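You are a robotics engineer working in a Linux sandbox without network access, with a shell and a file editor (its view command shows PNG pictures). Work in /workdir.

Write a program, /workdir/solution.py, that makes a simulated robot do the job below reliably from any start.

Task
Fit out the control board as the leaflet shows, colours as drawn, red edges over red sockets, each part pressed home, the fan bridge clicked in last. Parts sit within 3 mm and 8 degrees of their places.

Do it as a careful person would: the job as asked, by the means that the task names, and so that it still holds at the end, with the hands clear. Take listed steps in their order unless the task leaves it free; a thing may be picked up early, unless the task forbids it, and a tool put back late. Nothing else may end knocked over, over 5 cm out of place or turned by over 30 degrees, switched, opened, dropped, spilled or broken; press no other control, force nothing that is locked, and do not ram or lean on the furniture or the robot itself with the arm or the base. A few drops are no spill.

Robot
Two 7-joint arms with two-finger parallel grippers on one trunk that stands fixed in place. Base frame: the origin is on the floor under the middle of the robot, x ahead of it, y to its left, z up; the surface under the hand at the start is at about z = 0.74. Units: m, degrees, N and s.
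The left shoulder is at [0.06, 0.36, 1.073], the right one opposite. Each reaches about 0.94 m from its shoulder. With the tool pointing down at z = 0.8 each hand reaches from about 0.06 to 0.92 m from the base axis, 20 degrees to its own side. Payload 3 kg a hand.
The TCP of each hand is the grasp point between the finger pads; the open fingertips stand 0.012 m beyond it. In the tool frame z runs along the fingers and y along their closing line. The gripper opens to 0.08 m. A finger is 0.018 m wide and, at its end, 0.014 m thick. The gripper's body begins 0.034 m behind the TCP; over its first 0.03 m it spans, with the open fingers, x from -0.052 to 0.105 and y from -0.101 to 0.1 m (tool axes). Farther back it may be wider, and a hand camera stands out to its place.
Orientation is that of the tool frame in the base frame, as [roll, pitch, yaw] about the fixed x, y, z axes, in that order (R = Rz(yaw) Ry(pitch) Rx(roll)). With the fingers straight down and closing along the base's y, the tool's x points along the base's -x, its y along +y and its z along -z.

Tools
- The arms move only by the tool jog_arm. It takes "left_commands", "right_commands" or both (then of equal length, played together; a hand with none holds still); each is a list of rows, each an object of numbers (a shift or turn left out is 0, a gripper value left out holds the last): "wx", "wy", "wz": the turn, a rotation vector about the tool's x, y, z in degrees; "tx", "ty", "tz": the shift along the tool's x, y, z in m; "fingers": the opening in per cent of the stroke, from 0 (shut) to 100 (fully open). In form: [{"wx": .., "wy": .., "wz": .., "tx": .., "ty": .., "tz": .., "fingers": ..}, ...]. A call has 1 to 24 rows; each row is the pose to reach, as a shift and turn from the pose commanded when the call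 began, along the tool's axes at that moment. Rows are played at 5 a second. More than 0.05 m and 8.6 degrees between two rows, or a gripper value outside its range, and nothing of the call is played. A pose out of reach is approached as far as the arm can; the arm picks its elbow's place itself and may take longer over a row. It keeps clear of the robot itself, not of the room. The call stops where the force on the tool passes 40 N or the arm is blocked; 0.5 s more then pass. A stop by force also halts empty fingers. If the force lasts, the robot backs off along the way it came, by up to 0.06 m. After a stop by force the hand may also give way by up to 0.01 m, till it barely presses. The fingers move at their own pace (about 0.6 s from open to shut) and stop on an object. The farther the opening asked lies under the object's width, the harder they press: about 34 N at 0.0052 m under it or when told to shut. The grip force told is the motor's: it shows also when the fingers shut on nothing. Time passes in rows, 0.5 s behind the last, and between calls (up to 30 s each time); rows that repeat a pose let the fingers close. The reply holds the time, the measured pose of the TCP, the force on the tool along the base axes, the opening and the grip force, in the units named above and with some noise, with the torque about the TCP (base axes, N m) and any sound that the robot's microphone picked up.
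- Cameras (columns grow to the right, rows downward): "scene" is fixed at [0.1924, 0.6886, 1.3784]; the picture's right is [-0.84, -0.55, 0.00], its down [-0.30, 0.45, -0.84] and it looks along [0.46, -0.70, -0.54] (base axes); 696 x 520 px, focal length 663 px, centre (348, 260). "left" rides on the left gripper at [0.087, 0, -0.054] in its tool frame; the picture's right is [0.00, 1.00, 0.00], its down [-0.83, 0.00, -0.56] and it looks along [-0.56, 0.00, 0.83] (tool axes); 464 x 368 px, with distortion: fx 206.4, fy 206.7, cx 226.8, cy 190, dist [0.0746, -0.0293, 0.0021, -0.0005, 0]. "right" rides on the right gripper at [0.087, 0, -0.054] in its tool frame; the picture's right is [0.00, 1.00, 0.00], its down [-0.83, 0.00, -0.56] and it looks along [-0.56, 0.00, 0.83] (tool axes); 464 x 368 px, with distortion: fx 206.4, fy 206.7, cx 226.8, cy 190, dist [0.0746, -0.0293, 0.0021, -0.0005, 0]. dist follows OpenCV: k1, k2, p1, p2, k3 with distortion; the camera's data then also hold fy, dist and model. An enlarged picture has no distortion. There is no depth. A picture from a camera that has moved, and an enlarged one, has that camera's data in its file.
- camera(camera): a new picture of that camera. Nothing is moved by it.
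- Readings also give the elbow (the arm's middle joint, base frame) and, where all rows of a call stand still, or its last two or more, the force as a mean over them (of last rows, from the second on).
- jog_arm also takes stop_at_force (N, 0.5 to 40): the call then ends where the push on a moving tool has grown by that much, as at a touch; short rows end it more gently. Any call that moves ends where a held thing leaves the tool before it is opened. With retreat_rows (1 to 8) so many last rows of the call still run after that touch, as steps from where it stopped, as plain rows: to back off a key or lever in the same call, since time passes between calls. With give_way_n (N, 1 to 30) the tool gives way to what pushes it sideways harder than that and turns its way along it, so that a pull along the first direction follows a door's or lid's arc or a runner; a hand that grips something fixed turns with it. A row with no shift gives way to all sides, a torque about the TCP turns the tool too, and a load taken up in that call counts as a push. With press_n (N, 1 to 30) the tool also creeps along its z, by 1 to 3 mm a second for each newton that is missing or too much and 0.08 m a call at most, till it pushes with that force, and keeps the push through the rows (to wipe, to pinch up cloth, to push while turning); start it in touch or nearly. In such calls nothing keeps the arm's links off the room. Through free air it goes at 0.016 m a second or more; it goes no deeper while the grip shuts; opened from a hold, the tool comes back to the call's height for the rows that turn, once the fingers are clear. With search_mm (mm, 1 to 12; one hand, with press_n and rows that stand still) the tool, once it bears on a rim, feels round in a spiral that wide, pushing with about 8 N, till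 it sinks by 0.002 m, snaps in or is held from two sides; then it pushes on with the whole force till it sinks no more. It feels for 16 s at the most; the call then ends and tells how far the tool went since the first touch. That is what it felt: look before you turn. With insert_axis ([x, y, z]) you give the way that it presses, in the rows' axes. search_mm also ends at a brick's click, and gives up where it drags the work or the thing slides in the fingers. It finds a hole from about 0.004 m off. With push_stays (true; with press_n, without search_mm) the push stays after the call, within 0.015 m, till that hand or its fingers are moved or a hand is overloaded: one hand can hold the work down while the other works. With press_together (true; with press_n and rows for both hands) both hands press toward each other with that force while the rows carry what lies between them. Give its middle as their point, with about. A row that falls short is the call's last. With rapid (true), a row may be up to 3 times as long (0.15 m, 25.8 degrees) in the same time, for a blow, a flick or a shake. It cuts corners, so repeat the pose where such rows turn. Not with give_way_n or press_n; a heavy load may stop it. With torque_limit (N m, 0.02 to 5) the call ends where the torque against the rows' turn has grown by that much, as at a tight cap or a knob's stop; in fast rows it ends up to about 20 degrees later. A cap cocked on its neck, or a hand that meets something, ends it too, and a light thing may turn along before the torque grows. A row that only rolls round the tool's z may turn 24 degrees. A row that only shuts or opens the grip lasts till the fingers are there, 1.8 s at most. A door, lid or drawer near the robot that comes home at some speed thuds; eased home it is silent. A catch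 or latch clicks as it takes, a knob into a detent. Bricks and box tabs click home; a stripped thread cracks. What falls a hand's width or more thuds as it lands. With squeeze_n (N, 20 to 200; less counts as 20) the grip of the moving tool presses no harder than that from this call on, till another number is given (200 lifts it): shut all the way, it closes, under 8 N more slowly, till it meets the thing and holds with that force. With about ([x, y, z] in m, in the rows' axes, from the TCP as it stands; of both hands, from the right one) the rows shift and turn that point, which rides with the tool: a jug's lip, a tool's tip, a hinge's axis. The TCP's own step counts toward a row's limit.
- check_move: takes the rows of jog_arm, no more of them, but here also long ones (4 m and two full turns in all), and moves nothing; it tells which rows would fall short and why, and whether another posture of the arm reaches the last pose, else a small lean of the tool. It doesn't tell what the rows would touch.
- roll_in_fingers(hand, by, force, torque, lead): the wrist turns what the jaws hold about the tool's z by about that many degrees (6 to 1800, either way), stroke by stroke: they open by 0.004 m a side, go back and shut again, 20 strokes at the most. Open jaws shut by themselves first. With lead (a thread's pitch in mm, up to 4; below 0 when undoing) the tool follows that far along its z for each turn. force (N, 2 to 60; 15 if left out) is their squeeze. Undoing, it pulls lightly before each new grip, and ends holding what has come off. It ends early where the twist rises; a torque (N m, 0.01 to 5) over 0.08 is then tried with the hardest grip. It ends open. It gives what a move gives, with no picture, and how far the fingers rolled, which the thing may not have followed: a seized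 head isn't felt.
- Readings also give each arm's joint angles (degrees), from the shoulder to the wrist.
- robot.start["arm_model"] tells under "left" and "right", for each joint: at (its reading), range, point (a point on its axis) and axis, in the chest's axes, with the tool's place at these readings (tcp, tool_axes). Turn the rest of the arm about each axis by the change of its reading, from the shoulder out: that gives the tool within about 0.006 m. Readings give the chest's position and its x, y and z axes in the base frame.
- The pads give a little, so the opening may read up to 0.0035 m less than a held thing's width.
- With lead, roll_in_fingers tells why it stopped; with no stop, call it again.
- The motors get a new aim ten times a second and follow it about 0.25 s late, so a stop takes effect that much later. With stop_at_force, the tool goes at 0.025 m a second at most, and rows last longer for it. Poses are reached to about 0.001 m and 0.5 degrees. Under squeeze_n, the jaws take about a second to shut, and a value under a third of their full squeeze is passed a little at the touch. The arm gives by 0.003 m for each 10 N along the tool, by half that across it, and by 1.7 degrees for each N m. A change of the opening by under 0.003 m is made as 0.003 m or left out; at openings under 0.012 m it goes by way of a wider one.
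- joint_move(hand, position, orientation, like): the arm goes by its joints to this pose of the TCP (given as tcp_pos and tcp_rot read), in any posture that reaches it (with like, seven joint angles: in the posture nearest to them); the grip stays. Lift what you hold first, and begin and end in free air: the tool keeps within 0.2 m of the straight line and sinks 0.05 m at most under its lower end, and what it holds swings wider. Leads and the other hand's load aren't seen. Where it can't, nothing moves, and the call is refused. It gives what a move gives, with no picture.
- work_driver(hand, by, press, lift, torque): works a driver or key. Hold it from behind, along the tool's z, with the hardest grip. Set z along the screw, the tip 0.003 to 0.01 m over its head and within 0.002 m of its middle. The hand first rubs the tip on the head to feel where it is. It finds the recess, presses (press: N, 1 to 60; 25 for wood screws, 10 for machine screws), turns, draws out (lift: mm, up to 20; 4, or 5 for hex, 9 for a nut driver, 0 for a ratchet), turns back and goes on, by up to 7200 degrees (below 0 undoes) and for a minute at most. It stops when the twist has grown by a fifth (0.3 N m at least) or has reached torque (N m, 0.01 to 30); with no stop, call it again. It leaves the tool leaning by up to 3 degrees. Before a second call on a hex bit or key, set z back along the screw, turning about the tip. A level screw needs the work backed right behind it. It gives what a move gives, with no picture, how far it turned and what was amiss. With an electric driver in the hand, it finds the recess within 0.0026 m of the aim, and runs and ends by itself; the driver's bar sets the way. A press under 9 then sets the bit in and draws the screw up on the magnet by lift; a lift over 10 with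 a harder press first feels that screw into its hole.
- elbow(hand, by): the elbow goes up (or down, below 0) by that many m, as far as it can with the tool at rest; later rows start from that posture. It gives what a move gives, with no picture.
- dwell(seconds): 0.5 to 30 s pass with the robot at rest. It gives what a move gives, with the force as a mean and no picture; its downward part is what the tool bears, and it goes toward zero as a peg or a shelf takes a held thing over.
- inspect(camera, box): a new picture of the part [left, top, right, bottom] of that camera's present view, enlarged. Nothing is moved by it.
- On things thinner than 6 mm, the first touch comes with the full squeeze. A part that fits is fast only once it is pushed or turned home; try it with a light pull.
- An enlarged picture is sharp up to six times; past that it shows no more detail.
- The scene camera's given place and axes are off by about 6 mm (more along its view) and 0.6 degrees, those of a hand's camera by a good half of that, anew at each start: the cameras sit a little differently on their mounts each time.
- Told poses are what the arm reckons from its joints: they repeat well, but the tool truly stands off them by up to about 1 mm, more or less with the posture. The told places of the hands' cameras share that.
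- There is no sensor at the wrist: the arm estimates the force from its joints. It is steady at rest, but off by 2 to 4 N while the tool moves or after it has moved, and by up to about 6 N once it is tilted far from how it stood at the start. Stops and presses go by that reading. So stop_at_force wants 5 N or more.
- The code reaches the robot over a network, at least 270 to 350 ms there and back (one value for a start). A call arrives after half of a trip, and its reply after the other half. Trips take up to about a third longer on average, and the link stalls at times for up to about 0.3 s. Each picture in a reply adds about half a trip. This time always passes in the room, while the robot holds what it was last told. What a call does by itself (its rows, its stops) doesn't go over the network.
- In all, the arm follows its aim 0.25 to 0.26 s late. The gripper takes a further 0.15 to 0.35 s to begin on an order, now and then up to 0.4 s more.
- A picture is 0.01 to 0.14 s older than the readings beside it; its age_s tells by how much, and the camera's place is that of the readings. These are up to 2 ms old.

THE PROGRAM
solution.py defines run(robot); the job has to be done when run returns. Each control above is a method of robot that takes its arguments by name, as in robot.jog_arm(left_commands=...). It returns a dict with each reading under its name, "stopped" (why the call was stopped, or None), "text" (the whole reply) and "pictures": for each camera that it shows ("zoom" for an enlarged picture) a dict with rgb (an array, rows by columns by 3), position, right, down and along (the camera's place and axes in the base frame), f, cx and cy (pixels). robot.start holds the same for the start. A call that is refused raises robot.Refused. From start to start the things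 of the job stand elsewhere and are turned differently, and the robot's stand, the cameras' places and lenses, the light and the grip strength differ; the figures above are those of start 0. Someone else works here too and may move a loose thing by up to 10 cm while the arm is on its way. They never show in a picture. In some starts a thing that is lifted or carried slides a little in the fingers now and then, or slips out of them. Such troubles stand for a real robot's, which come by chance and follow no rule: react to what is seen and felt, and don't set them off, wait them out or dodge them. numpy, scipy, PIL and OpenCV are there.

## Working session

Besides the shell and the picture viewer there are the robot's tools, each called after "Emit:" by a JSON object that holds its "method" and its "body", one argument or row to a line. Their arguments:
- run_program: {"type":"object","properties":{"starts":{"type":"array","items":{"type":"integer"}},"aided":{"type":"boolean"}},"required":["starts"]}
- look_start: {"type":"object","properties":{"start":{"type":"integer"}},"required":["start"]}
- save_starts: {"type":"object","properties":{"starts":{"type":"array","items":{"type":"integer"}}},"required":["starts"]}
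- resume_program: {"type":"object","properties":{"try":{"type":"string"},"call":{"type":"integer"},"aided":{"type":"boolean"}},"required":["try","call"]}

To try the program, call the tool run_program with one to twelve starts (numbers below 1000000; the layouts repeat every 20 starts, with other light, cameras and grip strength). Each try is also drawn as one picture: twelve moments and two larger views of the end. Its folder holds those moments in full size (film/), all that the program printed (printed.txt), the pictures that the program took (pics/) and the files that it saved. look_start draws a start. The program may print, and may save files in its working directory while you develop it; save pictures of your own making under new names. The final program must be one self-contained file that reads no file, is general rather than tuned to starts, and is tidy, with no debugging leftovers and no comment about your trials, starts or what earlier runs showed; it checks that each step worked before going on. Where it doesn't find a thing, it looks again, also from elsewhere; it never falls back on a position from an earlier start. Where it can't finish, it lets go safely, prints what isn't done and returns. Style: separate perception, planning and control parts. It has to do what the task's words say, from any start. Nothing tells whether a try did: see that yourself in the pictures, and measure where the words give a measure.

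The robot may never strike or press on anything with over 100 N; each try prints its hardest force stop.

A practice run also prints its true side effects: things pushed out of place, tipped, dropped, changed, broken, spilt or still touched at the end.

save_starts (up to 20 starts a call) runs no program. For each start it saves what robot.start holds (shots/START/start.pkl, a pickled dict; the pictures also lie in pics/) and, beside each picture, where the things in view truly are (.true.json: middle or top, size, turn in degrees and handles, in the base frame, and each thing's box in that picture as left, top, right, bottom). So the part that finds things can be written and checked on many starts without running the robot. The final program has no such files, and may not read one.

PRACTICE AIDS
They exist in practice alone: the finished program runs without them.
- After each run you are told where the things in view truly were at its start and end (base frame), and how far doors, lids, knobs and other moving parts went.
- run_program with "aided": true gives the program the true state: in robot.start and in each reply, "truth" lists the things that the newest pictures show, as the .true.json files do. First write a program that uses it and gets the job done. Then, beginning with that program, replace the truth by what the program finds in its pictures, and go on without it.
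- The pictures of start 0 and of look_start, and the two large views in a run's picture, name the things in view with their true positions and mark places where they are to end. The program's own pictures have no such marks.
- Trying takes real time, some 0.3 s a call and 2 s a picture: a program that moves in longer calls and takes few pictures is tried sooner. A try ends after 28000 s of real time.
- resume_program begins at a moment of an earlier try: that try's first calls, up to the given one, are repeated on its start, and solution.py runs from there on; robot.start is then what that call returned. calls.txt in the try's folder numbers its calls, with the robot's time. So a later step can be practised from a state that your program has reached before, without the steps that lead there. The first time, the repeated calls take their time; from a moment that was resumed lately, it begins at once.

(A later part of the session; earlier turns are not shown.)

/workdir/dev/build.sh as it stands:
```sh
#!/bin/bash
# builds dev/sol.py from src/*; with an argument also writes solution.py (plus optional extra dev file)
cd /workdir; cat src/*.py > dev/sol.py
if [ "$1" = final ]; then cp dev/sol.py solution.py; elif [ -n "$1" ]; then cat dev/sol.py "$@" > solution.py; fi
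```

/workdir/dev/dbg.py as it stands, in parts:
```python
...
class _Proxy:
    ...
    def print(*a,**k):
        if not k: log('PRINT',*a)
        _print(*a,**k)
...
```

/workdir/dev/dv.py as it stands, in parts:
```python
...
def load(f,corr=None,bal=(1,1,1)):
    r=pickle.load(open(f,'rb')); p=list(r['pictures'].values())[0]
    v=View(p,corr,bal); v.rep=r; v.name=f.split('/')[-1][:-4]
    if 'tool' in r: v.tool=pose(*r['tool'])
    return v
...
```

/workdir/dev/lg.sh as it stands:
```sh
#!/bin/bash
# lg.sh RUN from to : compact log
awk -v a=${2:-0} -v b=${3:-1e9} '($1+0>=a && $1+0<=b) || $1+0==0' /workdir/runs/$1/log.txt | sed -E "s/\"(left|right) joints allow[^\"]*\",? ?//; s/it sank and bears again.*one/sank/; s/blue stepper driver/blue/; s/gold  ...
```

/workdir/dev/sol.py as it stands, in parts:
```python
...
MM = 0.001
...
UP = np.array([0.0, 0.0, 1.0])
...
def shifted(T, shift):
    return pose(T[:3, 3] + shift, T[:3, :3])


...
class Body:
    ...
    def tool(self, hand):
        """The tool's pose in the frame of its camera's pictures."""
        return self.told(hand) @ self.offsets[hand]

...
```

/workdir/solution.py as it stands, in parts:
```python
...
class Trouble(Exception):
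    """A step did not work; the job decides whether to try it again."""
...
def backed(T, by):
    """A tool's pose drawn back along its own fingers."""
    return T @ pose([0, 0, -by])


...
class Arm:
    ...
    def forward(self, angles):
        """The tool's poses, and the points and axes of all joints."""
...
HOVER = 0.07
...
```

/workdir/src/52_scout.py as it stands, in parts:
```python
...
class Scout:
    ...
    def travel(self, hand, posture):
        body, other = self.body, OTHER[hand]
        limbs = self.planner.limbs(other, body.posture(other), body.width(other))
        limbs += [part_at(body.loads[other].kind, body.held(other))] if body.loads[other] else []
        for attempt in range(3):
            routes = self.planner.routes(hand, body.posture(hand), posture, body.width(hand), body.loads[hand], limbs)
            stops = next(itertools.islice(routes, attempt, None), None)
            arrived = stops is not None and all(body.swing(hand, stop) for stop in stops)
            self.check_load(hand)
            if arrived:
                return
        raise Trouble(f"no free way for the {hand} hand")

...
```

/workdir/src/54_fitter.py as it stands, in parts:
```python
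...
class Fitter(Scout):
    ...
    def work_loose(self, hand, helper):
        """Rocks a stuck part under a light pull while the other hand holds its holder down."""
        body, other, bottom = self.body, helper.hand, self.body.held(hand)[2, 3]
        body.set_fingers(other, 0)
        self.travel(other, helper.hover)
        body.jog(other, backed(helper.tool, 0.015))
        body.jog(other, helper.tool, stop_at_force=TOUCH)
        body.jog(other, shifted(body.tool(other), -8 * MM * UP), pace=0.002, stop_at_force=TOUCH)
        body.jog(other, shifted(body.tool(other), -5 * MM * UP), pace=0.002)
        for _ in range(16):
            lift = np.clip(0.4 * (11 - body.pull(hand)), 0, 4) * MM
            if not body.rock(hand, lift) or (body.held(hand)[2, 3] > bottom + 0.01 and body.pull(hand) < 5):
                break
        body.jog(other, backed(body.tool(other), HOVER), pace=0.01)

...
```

```bash
cd /workdir; cut -c1-200 runs/028_start40/log.txt | head -50
```

```text
 817.1 PICK relay right w15.9 lean45 own45 m2.09 at [ 8.1  0.  17.3] close [0. 1. 0.]
 838.4   conf OK o001 s0.95 c0.99 [-0.2 -1.1  0.1] [-0.1  0.1  0. ] T err [-2.   0.5  0.1] tilt 0/0
 843.4    shut right 0.0154
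 843.4   closed right 0.0154 36.9 [-0.2, -0.5, 1.4]
 843.4 STEADY left 68 mm lean 20 st 0.5
 845.2    shut left 0.0
 854.1    play left {'stop_at_force': 9} ["stopped in row 4 (left hand): the force on the tool changed by as much as was asked; the commanded pose now lies on the row's line, as far along as th"] [-0.
 854.1    jog short left [-1.8  0.1 -5.6] [ 0.1  0.  -0.1]
 855.5    jog short left [-1.7  0.1 -4.6] [0. 0. 0.]
 861.2   rock True 4.0 [-1.1, -1.1, -4.3] [-4.1, 0.4, 12.1] [709.4 124.2 756.6]
 866.9   rock True 2.7 [0.5, -0.2, -4.4] [-2.5, 1.3, 14.8] [709.3 124.7 759. ]
 872.6   rock True 2.6 [0.3, 1.2, -5.8] [-0.6, -1.6, 13.9] [709.7 124.7 761.9]
 878.4   rock True 2.1 [-1.4, 0.2, -6.3] [-4.0, 2.6, 13.9] [708.7 125.  764.1]
 884.2   rock True 1.9 [-3.2, -0.9, -6.1] [-1.5, 0.9, 15.5] [709.4 124.7 765.7]
 889.9   rock True 2.0 [-1.9, -1.4, -5.9] [-4.5, 2.5, 15.5] [709.1 124.8 767. ]
 895.5   rock True 2.0 [-0.5, 2.4, -6.8] [-2.1, 0.6, 17.1] [709.7 124.8 770.2]
 901.1   rock True 1.7 [-1.8, 1.0, 2.0] [-1.2, 1.3, 9.5] [708.5 124.4 773.2]
 903.3    jog short left [ 1.9 -1.3  4.9] [ 0.1  0.  -0.1]
 910.0   along o002 False
 911.9   hand OK o003 s0.94 c0.97 [ 0.1  0.2 -2.7] [ 0.  -2.4 -1.1] T err [-1.8 -0.3 -0.9] tilt 1/3
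 911.9 PUT right [352.  -6.  27.]
 927.6    play right {'stop_at_force': 6} ["stopped in row 5 (right hand): the force on the tool changed by as much as was asked; the commanded pose now lies on the row's line, as far along as t"] [-1
 927.6    jog short right [ 6.1  0.2 -6.2] [-0.1 -0.  -0.1]
 938.3   identify o004_id relay [363.  -9.  16.] T err [-2.   0.5 -0.1] tilt 0/0
 938.3 PICK relay right w21.9 lean0 own0 m1.25 at [ 0.   0.  21.4] close [-1.  0.  0.]
 945.5   conf OK o005 s0.95 c0.99 [-0.  -0.  -0.2] [-0.1 -0.1  0. ] T err [-2.   0.6 -0.3] tilt 0/0
 950.3    shut right 0.0213
 950.3   closed right 0.0213 37.2 [-1.9, -1.3, 1.1]
 953.3   hand OK o006 s0.85 c0.96 [-0.  -0.2  0.1] [ 0.1  0.1 -0.1] T err [-1.2 -0.2  0.1] tilt 0/0
 953.3 SEAT right 5
 962.6   hand OK o007 s0.83 c0.95 [-0.1 -0.4 -1.2] [-0.2  0.2 -0.1] T err [-1.6 -0.5  0. ] tilt 0/0
 962.6   board o008_board [-0.2  0.  -0.3] [0.  0.1 0.1] s0.89
 973.0   press CLICK 25 ['search_mm'] [-0.  -0.3  0.2] [-0.1  0.  -0.1] 0.0213
 976.4   conf OK o009 s0.95 c0.99 [ 0.2 -0.8  1.2] [-0.  -0.1 -0.2] T err [-2.3 -0.1  0.8] tilt 0/0
 980.6 END real 124
```

```bash
cd /workdir; python - <<'E'
import sys; sys.path.insert(0,'/tmp'); from sub import *
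f='src/54_fitter.py'
sub(f,"shifted(body.tool(other), -5 * MM * UP), pace=0.002)","shifted(body.tool(other), -7 * MM * UP), pace=0.002)")
sub(f,"for _ in range(16):","for _ in range(20):")
E
grep -n "PRINT\|PUSH\|PUT\|SLIP\|REFUSED\|WIDER\|FAIL\|NOCLICK" runs/021_start{26,30,33,34,36,37,38,39,41,44,51}/log.txt | sed 's/runs\/021_start//; s/\/log.txt:[0-9]*:/ /' | cut -c1-170
```

```text
26  373.0 PUSH blue stepper driver right [-111.   20.    0.] lean0 m-2.05
26 1042.0 PRINT All parts are fitted.
30  346.4   SLIP at [-194.   37.   73.]
30  346.4 PRINT Trouble: the blue stepper driver slipped out of the fingers.
30  509.1 PRINT Trouble: the blue stepper driver has shifted in the fingers.
30  721.1 PRINT Trouble: the relay has shifted in the fingers.
30 1081.1 PRINT All parts are fitted.
33  544.1   conf FAIL o046 s0.00 c0.17 [0. 0. 0.] [-0.  0.  0.] T err [ 72.2 -12.2  -0.2] tilt 0/0
33  546.3 PRINT Trouble: the radio module is no longer where it was.
33 1018.0 PRINT All parts are fitted.
34  641.7   press NOCLICK 25 ['search_mm'] [ 1.3 -1.5  1.8] [-0.5  0.1  0. ] 0.0213
34  645.5 PRINT Trouble: the relay did not click home.
34  982.0 PRINT All parts are fitted.
36  340.3    REFUSED it found no way there; nothing moved
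36  340.3    REFUSED it found no way there; nothing moved
36  342.5    REFUSED it found no way there; nothing moved
36  342.5 PRINT Trouble: no free way for the right hand.
36  345.7    REFUSED it found no way there; nothing moved
36  345.7    REFUSED it found no way there; nothing moved
36  347.7    REFUSED it found no way there; nothing moved
36  347.7 PRINT Trouble: no free way for the right hand.
36  351.0    REFUSED it found no way there; nothing moved
36  351.0    REFUSED it found no way there; nothing moved
36  353.1    REFUSED it found no way there; nothing moved
36  353.1 PRINT Trouble: no free way for the right hand.
36  356.5    REFUSED it found no way there; nothing moved
36  356.5    REFUSED it found no way there; nothing moved
36  358.6    REFUSED it found no way there; nothing moved
36  358.6 PRINT Trouble: no free way for the right hand.
36  358.6 PUT right [302.  26.  17.]
36  463.9   press NOCLICK 25 ['search_mm'] [-2.8  0.4  2.8] [-0.4 -1.2  0.4] 0.012
36  467.1 PRINT Trouble: the blue stepper driver did not click home.
36  901.7   SLIP at [-285.   96.   57.]
36  901.7 PRINT Trouble: the terminal plug slipped out of the fingers.
36 1183.6 PRINT All parts are fitted.
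37  423.7 PUT left [-380.   26.   21.]
37  558.5   SLIP at [-172.   73.   58.]
37  558.5 PRINT Trouble: the gold stepper driver slipped out of the fingers.
37  616.2 PUT left [-379.   70.   19.]
37  675.3 PRINT Trouble: the gold stepper driver has shifted in the fingers.
37  848.3   SLIP at [-70.  -1. 121.]
37  848.3 PRINT Trouble: the relay slipped out of the fingers.
37 1084.5 PUT right [380.  69.  19.]
37 1140.3   SLIP at [-182.   40.   90.]
37 1140.3 PRINT Trouble: the terminal plug slipped out of the fingers.
37 1199.4 PUT left [-381.   65.   17.]
37 1406.1   conf FAIL o118 s0.13 c0.11 [0. 0. 0.] [-0.  0. -0.] T err [-6.  78.   0.3] tilt 0/1
37 1408.3 PRINT Trouble: the fan bridge is no longer where it was.
37 1490.4 PRINT All parts are fitted.
38  352.0 PRINT Trouble: the blue stepper driver has shifted in the fingers.
38  451.6   conf FAIL o031 s0.00 c0.14 [0. 0. 0.] [0. 0. 0.] T err [-4.5 57.2 -0. ] tilt 106/106
38  454.1 PRINT Trouble: the blue stepper driver is no longer where it was.
38  608.3 PUT left [-402.   13.   26.]
38 1160.0   press NOCLICK 25 ['search_mm'] [-0.1  0.1  0.1] [-0.3 -0.1  0.1] 0.0407
38 1173.3 PRINT All parts are fitted.
39  364.9 PRINT Trouble: the blue stepper driver has shifted in the fingers.
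39 1040.5 PRINT All parts are fitted.
41  435.1 PUSH blue stepper driver left [ -9. -52.   0.] lean20 m-1.89
41  542.4   press NOCLICK 25 ['search_mm'] [ 0.6 -0.2  4.2] [0.8 0.8 0.5] 0.0111
41  545.6 PRINT Trouble: the blue stepper driver did not click home.
41  635.4   press NOCLICK 25 ['search_mm'] [-0.6  1.8  4.9] [-0.2 -0.7  0.3] 0.0121
41  638.7 PRINT Trouble: the gold stepper driver did not click home.
41  858.3   SLIP at [-77. -59. 119.]
41  858.3 PRINT Trouble: the terminal plug slipped out of the fingers.
41  991.6 PUT left [-400.   55.   19.]
41 1048.8 PRINT Trouble: the terminal plug has shifted in the fingers.
41 1100.5   press NOCLICK 25 ['search_mm'] [-0.4 -0.9  3.4] [ 1.4 -1.4  0.1] 0.0143
41 1103.8 PRINT Trouble: the terminal plug did not click home.
41 1290.7   press NOCLICK 25 ['search_mm'] [-1.4  0.8 -0.3] [-0.1 -0.4  1.2] 0.039
41 1301.7 PRINT All parts are fitted.
44  569.9   press NOCLICK 25 ['search_mm'] [ 1.7 -0.6  1.8] [1.  0.9 0. ] 0.0121
44  725.6 PRINT Trouble: the terminal plug has shifted in the fingers.
44  772.4   press NOCLICK 25 ['search_mm'] [-0.1 -1.1  6.3] [ 0.2 -0.1 -0. ] 0.0144
44  775.6 PRINT Trouble: the terminal plug did not click home.
44 1025.2 PRINT All parts are fitted.
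51  251.9 PRINT Trouble: the blue stepper driver has shifted in the fingers.
51  448.9 PRINT Trouble: the blue stepper driver has shifted in the fingers.
51  628.3 PUSH relay left [-198.   -0.    0.] lean0 m-2.35
51 1067.4 PRINT All parts are fitted.
```

```bash
cd /workdir; dev/lg.sh 021_start36 300 470 200; grep -n " 3[345][0-9]\.[0-9] s" runs/021_start36/calls.txt | head -20; cat src/40_arm.py
```

```text
 305.2   press CLICK 25 ['search_mm'] [-0.5  1.  -1.1] [ 0.5 -1.1 -0.3] 0.0111
 309.0   conf OK o021 s0.83 c0.87 [ 0.  -0.3  0.3] [ 1.8 -0.3 -0.1] T err [-0.5 -1.  -1.2] tilt 2/2
 309.0 PICK blue right w23.0 lean16 own90 m0.02 at [ 6.5  0.  -2.8] close [ 0. -1.  0.]
 322.3   conf OK o022 s0.93 c0.82 [0.3 0.1 0.1] [ 0.2 -0.1 -0.3] T err [-0.4 -1.7  0.1] tilt 106/106
 328.0   closed right 0.0223 33.7 [-1.3, -0.2, 1.2]
 330.7   hand OK o023 s0.87 c0.74 [ 0.1  0.1 -0.3] [-0.2  0.4  0.2] T err [-0.1 -1.3  0.5] tilt 106/106
 330.7 PASS right top w12.8 tip9.5 close[0. 1. 0.] m0.85 z0.83
 340.3    REFUSED it found no way there; nothing moved
 340.3    swing right False 48 [ 17.  61.  28.  79.  28.   8. -68.] None
 340.3    REFUSED it found no way there; nothing moved
 340.3    swing right False 48 [ 17.  61.  28.  79.  28.   8. -68.] None
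 342.5    REFUSED it found no way there; nothing moved
 342.5    swing right False 49 [ 17.  61.  28.  79.  28.   8. -68.] None
 342.5 PRINT Trouble: no free way for the right hand.
 342.5 PASS right top w12.8 tip9.5 close[0. 1. 0.] m0.85 z0.83
 345.7    REFUSED it found no way there; nothing moved
 345.7    swing right False 48 [ 17.  61.  28.  79.  28.   8. -68.] None
 345.7    REFUSED it found no way there; nothing moved
 345.7    swing right False 48 [ 17.  61.  28.  79.  28.   8. -68.] None
 347.7    REFUSED it found no way there; nothing moved
 347.7    swing right False 49 [ 17.  61.  28.  79.  28.   8. -68.] None
 347.7 PRINT Trouble: no free way for the right hand.
 347.7 PASS right top w12.8 tip9.5 close[0. 1. 0.] m0.85 z0.83
 351.0    REFUSED it found no way there; nothing moved
 351.0    swing right False 48 [ 17.  61.  28.  79.  28.   8. -68.] None
 351.0    REFUSED it found no way there; nothing moved
 351.0    swing right False 48 [ 17.  61.  28.  79.  28.   8. -68.] None
 353.1    REFUSED it found no way there; nothing moved
 353.1    swing right False 49 [ 17.  61.  28.  79.  28.   8. -68.] None
 353.1 PRINT Trouble: no free way for the right hand.
 353.1 PASS right top w12.8 tip9.5 close[0. 1. 0.] m0.85 z0.83
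 356.5    REFUSED it found no way there; nothing moved
 356.5    swing right False 48 [ 17.  61.  28.  79.  28.   8. -68.] None
 356.5    REFUSED it found no way there; nothing moved
 356.5    swing right False 48 [ 17.  61.  28.  79.  28.   8. -68.] None
 358.6    REFUSED it found no way there; nothing moved
 358.6    swing right False 49 [ 17.  61.  28.  79.  28.   8. -68.] None
 358.6 PRINT Trouble: no free way for the right hand.
 358.6 PUT right [302.  26.  17.]
 383.5   identify o024_id blue [305.  33.   9.] T err [-0.5 -1.8 -0.1] tilt 106/106
 383.5 PICK blue right w23.0 lean1 own105 m-0.05 at [ 6.2  0.  -4.7] close [0. 1. 0.]
 399.2   conf OK o025 s0.87 c0.91 [ 0.2 -0.4 -0.5] [ 0.3 -2.4  0. ] T err [-1.  -1.4 -0. ] tilt 106/108
 404.9   closed right 0.0223 34.2 [-1.1, -1.5, 1.3]
 407.7   hand OK o026 s0.85 c0.93 [ 1.1 -0.1  0.5] [0.4 1.2 0. ] T err [-0.4 -1.8  0.9] tilt 107/107
 407.7 PASS right top w12.8 tip9.5 close[0. 1. 0.] m0.85 z0.81
 424.2   hand OK o027 s0.85 c0.93 [-1.7 -0.   0.4] [-0.1 -0.6  0. ] T err [-0.2 -1.5  0.9] tilt 52/53
 434.6   conf OK o028 s0.91 c0.95 [-1.6 -0.3  0.1] [-0.   1.7  0.4] T err [-0.7 -1.3 -0.2] tilt 52/51
 440.0   closed left 0.012 34.2 [0.1, -0.9, 1.3]
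 448.3   hand OK o029 s0.93 c0.95 [ 0.1  0.2 -0.4] [ 0.1  0.1 -0.1] T err [-0.7 -1.6 -0.2] tilt 52/51
 448.3 SEAT left 1
 454.5   hand OK o030 s0.91 c0.97 [-0.4  0.   0.3] [-0.  -0.2  0.3] T err [-0.1 -1.6 -0. ] tilt 1/0
 454.5   board o031_board [-0.4  0.4 -0.5] [0.1 0.1 0.2] s0.77
 463.9   press NOCLICK 25 ['search_mm'] [-2.8  0.4  2.8] [-0.4 -1.2  0.4] 0.012
 467.1   hand OK o032 s0.93 c0.97 [ 1.2 -0.1  0.2] [-0.5 -3.5  0.2] T err [-0.6 -1.1  0.1] tilt 4/3
 467.1 PRINT Trouble: the blue did not click home.
 467.1 SEAT left 1
152:152 330.7 s jog_arm
153:153 331.0 s inspect
154:154 333.8 s joint_move
155:155 335.8 s joint_move
156:156 337.9 s joint_move
157:157 339.1 s joint_move
158:158 340.3 s joint_move
159:159 342.5 s joint_move
160:160 344.5 s joint_move
161:161 345.7 s joint_move
162:162 347.7 s joint_move
163:163 349.8 s joint_move
164:164 351.0 s joint_move
165:165 353.1 s joint_move
166:166 355.2 s joint_move
167:167 356.5 s joint_move
168:168 358.6 s joint_move


# ======================================================================================
# Planning: the arms
# ======================================================================================

class Arm:
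    """Kinematics of one arm; joint angles are in radians, one row for each posture."""

    EASY = np.radians([0, 0, 0, 120, 0, 65, -20])
    STIFFNESS = np.array([0.6, 0.15, 1.2, 0.1, 0.25, 0.1, 0.02])
    RADII = np.array([0.075] * 3 + [0.07, 0.06, 0.06, 0.06, 0.065] * 2 + [0.05, 0.055, 0.055])

    def __init__(self, model, chest):
        self.zero = np.radians(model["at"])
        self.low, self.high = np.radians(model["range"]).T
        self.points = apply(chest, model["point"])
        self.axes = unit(model["axis"]) @ chest[:3, :3].T
        self.tool = chest @ pose(model["tcp"], np.transpose(model["tool_axes"]))
        self.cross = np.cross(np.eye(3)[None], self.axes[:, None])

    def forward(self, angles):
        """The tool's poses, and the points and axes of all joints."""
        change = np.atleast_2d(angles) - self.zero
        link = np.tile(np.eye(4), (len(change), 1, 1))
        step = link.copy()
        points, directions = np.zeros((2, len(change), 7, 3))
        for j, cross in enumerate(self.cross):
            points[:, j] = link[:, :3, :3] @ self.points[j] + link[:, :3, 3]
            directions[:, j] = link[:, :3, :3] @ self.axes[j]
            by = change[:, j, None, None]
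            step[:, :3, :3] = np.eye(3) + np.sin(by) * cross + (1 - np.cos(by)) * (cross @ cross)
            step[:, :3, 3] = self.points[j] - step[:, :3, :3] @ self.points[j]
            link = link @ step
        return link @ self.tool, points, directions

    def strain(self, angles):
        """How awkward postures are: far from the easy one, or near the end of a joint's range."""
        spare = np.minimum(angles - self.low, self.high - angles)
        return (self.STIFFNESS * (angles - self.EASY) ** 2 + 12 * np.maximum(0.45 - spare, 0) ** 2).sum(-1)

    def solve(self, targets, seeds, rounds=30, ease=0.5):
        """Postures for the target poses, begun at the seeds, and whether each one gets there."""
        angles = np.array(seeds, float)
        for n in range(rounds + 1):
            tools, points, directions = self.forward(angles)
            spin = Rotation.from_matrix(targets[:, :3, :3] @ tools[:, :3, :3].transpose(0, 2, 1)).as_rotvec()
            error = np.concatenate([targets[:, :3, 3] - tools[:, :3, 3], 0.3 * spin], 1)
            if n == rounds:
                break
            lever = np.cross(directions, tools[:, None, :3, 3] - points)
            jacobian = np.concatenate([lever, 0.3 * directions], 2).transpose(0, 2, 1)
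            slope = self.STIFFNESS * (angles - self.EASY)
            slope += 12 * (np.maximum(0.45 - self.high + angles, 0) - np.maximum(0.45 - angles + self.low, 0))
            drift = np.clip(-slope * ease, -0.15, 0.15) * (n < rounds - 6)
            wanted = error - np.einsum("nij,nj->ni", jacobian, drift)
            push = np.linalg.solve(jacobian @ jacobian.transpose(0, 2, 1) + 2e-4 * np.eye(6), wanted[..., None])
            step = drift + np.einsum("nij,ni->nj", jacobian, push[..., 0])
            step *= np.minimum(1, 0.5 / (np.abs(step).max(1, keepdims=True) + 1e-9))
            angles = np.clip(angles + step, self.low + 0.08, self.high - 0.08)
        return angles, np.linalg.norm(error, axis=1) < 1.5 * MM

    def postures(self, targets):
        """Several postures for each target pose, and their strains (endless where they fall short)."""
        seeds = np.tile(self.EASY, (6, 1))
        seeds[:, [4, 6]] = np.radians(list(itertools.product((-45, 45), (-150, -45, 60))))
        angles, reached = self.solve(np.repeat(targets, len(seeds), 0), np.tile(seeds, (len(targets), 1)))
        strains = np.where(reached, self.strain(angles), np.inf)
        return angles.reshape(len(targets), -1, 7), strains.reshape(len(targets), -1)

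    def spheres(self, angles):
        """The middles of the spheres that hold the links, for each posture; RADII gives their sizes."""
        tools, points, directions = self.forward(angles)
        shoulder, upper, elbow, wrist, flange = (points[:, j] for j in (1, 2, 3, 5, 6))
        middles = [shoulder + (upper - shoulder) * share for share in (0.3, 0.65, 1)]
        for sign in (-1, 1):
            middles += [elbow + (wrist - elbow) * share + sign * 0.05 * directions[:, 3 if share < 0.3 else 5]
                        for share in (0, 0.25, 0.5, 0.75, 1)]
        middles += [flange - tools[:, :3, 2] * back for back in (0.02, 0.07, 0.12)]
        return np.stack(middles, 1)
```

```bash
cd /workdir; grep -h "swing.*False" runs/0{1[4-9],2}*/log.txt | awk '{$1="";print}' | sort | uniq -c | sort -rn | head -20; python - <<'E'
import pickle,glob
d=pickle.load(open(glob.glob('/workdir/runs/021_start36/st_*.pkl')[0],'rb')); print(d['start']['arm_model']['right']['range'])
E
```

```text
      8  swing right False 48 [ 17. 61. 28. 79. 28. 8. -68.] None
      4  swing right False 49 [ 17. 61. 28. 79. 28. 8. -68.] None
      4  swing right False 148 [ 20. 47. 7. 80. -4. 52. -63.] None
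      2  swing right False 161 [ 23. 52. 7. 71. -6. 58. -149.] None
      2  swing right False 160 [ 23. 52. 7. 71. -6. 58. -149.] None
      1  swing right False 7 [ 4. 33. 1. 109. -1. 38. 8.] stopped (right hand): the held thing left the tool; the commanded pose is now the measured one
      1  swing right False 4 [25. 38. 9. 96. -8. 47. 38.] stopped (right hand): the held thing left the tool; the commanded pose is now the measured one
      1  swing right False 31 [ 8. 33. 2. 112. -1. 35. 41.] stopped (right hand): the held thing left the tool; the commanded pose is now the measured one
      1  swing right False 24 [ 23. 44. 9. 86. -7. 52. -145.] stopped (right hand): the held thing left the tool; the commanded pose is now the measured one
      1  swing right False 158 [ 23. 52. 7. 71. -6. 58. -149.] None
      1  swing right False 158 [ 23. 37. 9. 81. -5. 62. -148.] None
      1  swing right False 156 [ 23. 37. 9. 81. -5. 62. -148.] None
      1  swing right False 147 [ 20. 47. 7. 80. -4. 52. -63.] None
      1  swing right False 147 [ 20. 32. 8. 90. -3. 57. -62.] None
      1  swing right False 146 [ 20. 32. 8. 90. -3. 57. -62.] None
      1  swing right False 14 [ 17. 26. 12. 111. 27. 57. -46.] stopped (right hand): the held thing left the tool; the commanded pose is now the measured one
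      1  swing right False 10 [ 4. 16. -14. 140. 11. 24. 96.] stopped (right hand): the held thing left the tool; the commanded pose is now the measured one
      1  swing right False 1 [35. 65. 6. 52. -6. 64. 11.] stopped (right hand): the held thing left the tool; the commanded pose is now the measured one
      1  swing right False 1 [ 27. 23. 15. 123. -9. 35. -131.] stopped (right hand): the held thing left the tool; the commanded pose is now the measured one
      1  swing right False 1 [ 16. 51. 14. 81. 49. 61. -81.] stopped (right hand): the held thing left the tool; the commanded pose is now the measured one
[[-164.0, 164.0], [-99.0, 99.0], [-164.0, 164.0], [6.0, 174.0], [-164.0, 164.0], [-33.0, 179.0], [-209.0, 119.0]]
```

```bash
cd /workdir; python - <<'E'
import sys; sys.path.insert(0,'/tmp'); from sub import *
f='src/52_scout.py'
sub(f,'''        raise Trouble(f"no free way for the {hand} hand")''','''        goal = body.arms[hand].forward(posture)[0][0]
        self.planner.failed += [goal, backed(goal, -HOVER)]
        raise Trouble(f"no free way for the {hand} hand")''')
E
ls runs/021_start36/film | head -30; dev/build.sh dev/dbg.py; python -c "import ast;ast.parse(open('solution.py').read())"
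```

```text
00_0s.png
01_40s.png
02_80s.png
03_125s.png
04_192s.png
05_277s.png
06_383s.png
07_533s.png
08_755s.png
09_883s.png
10_1032s.png
11_1184s.png
```

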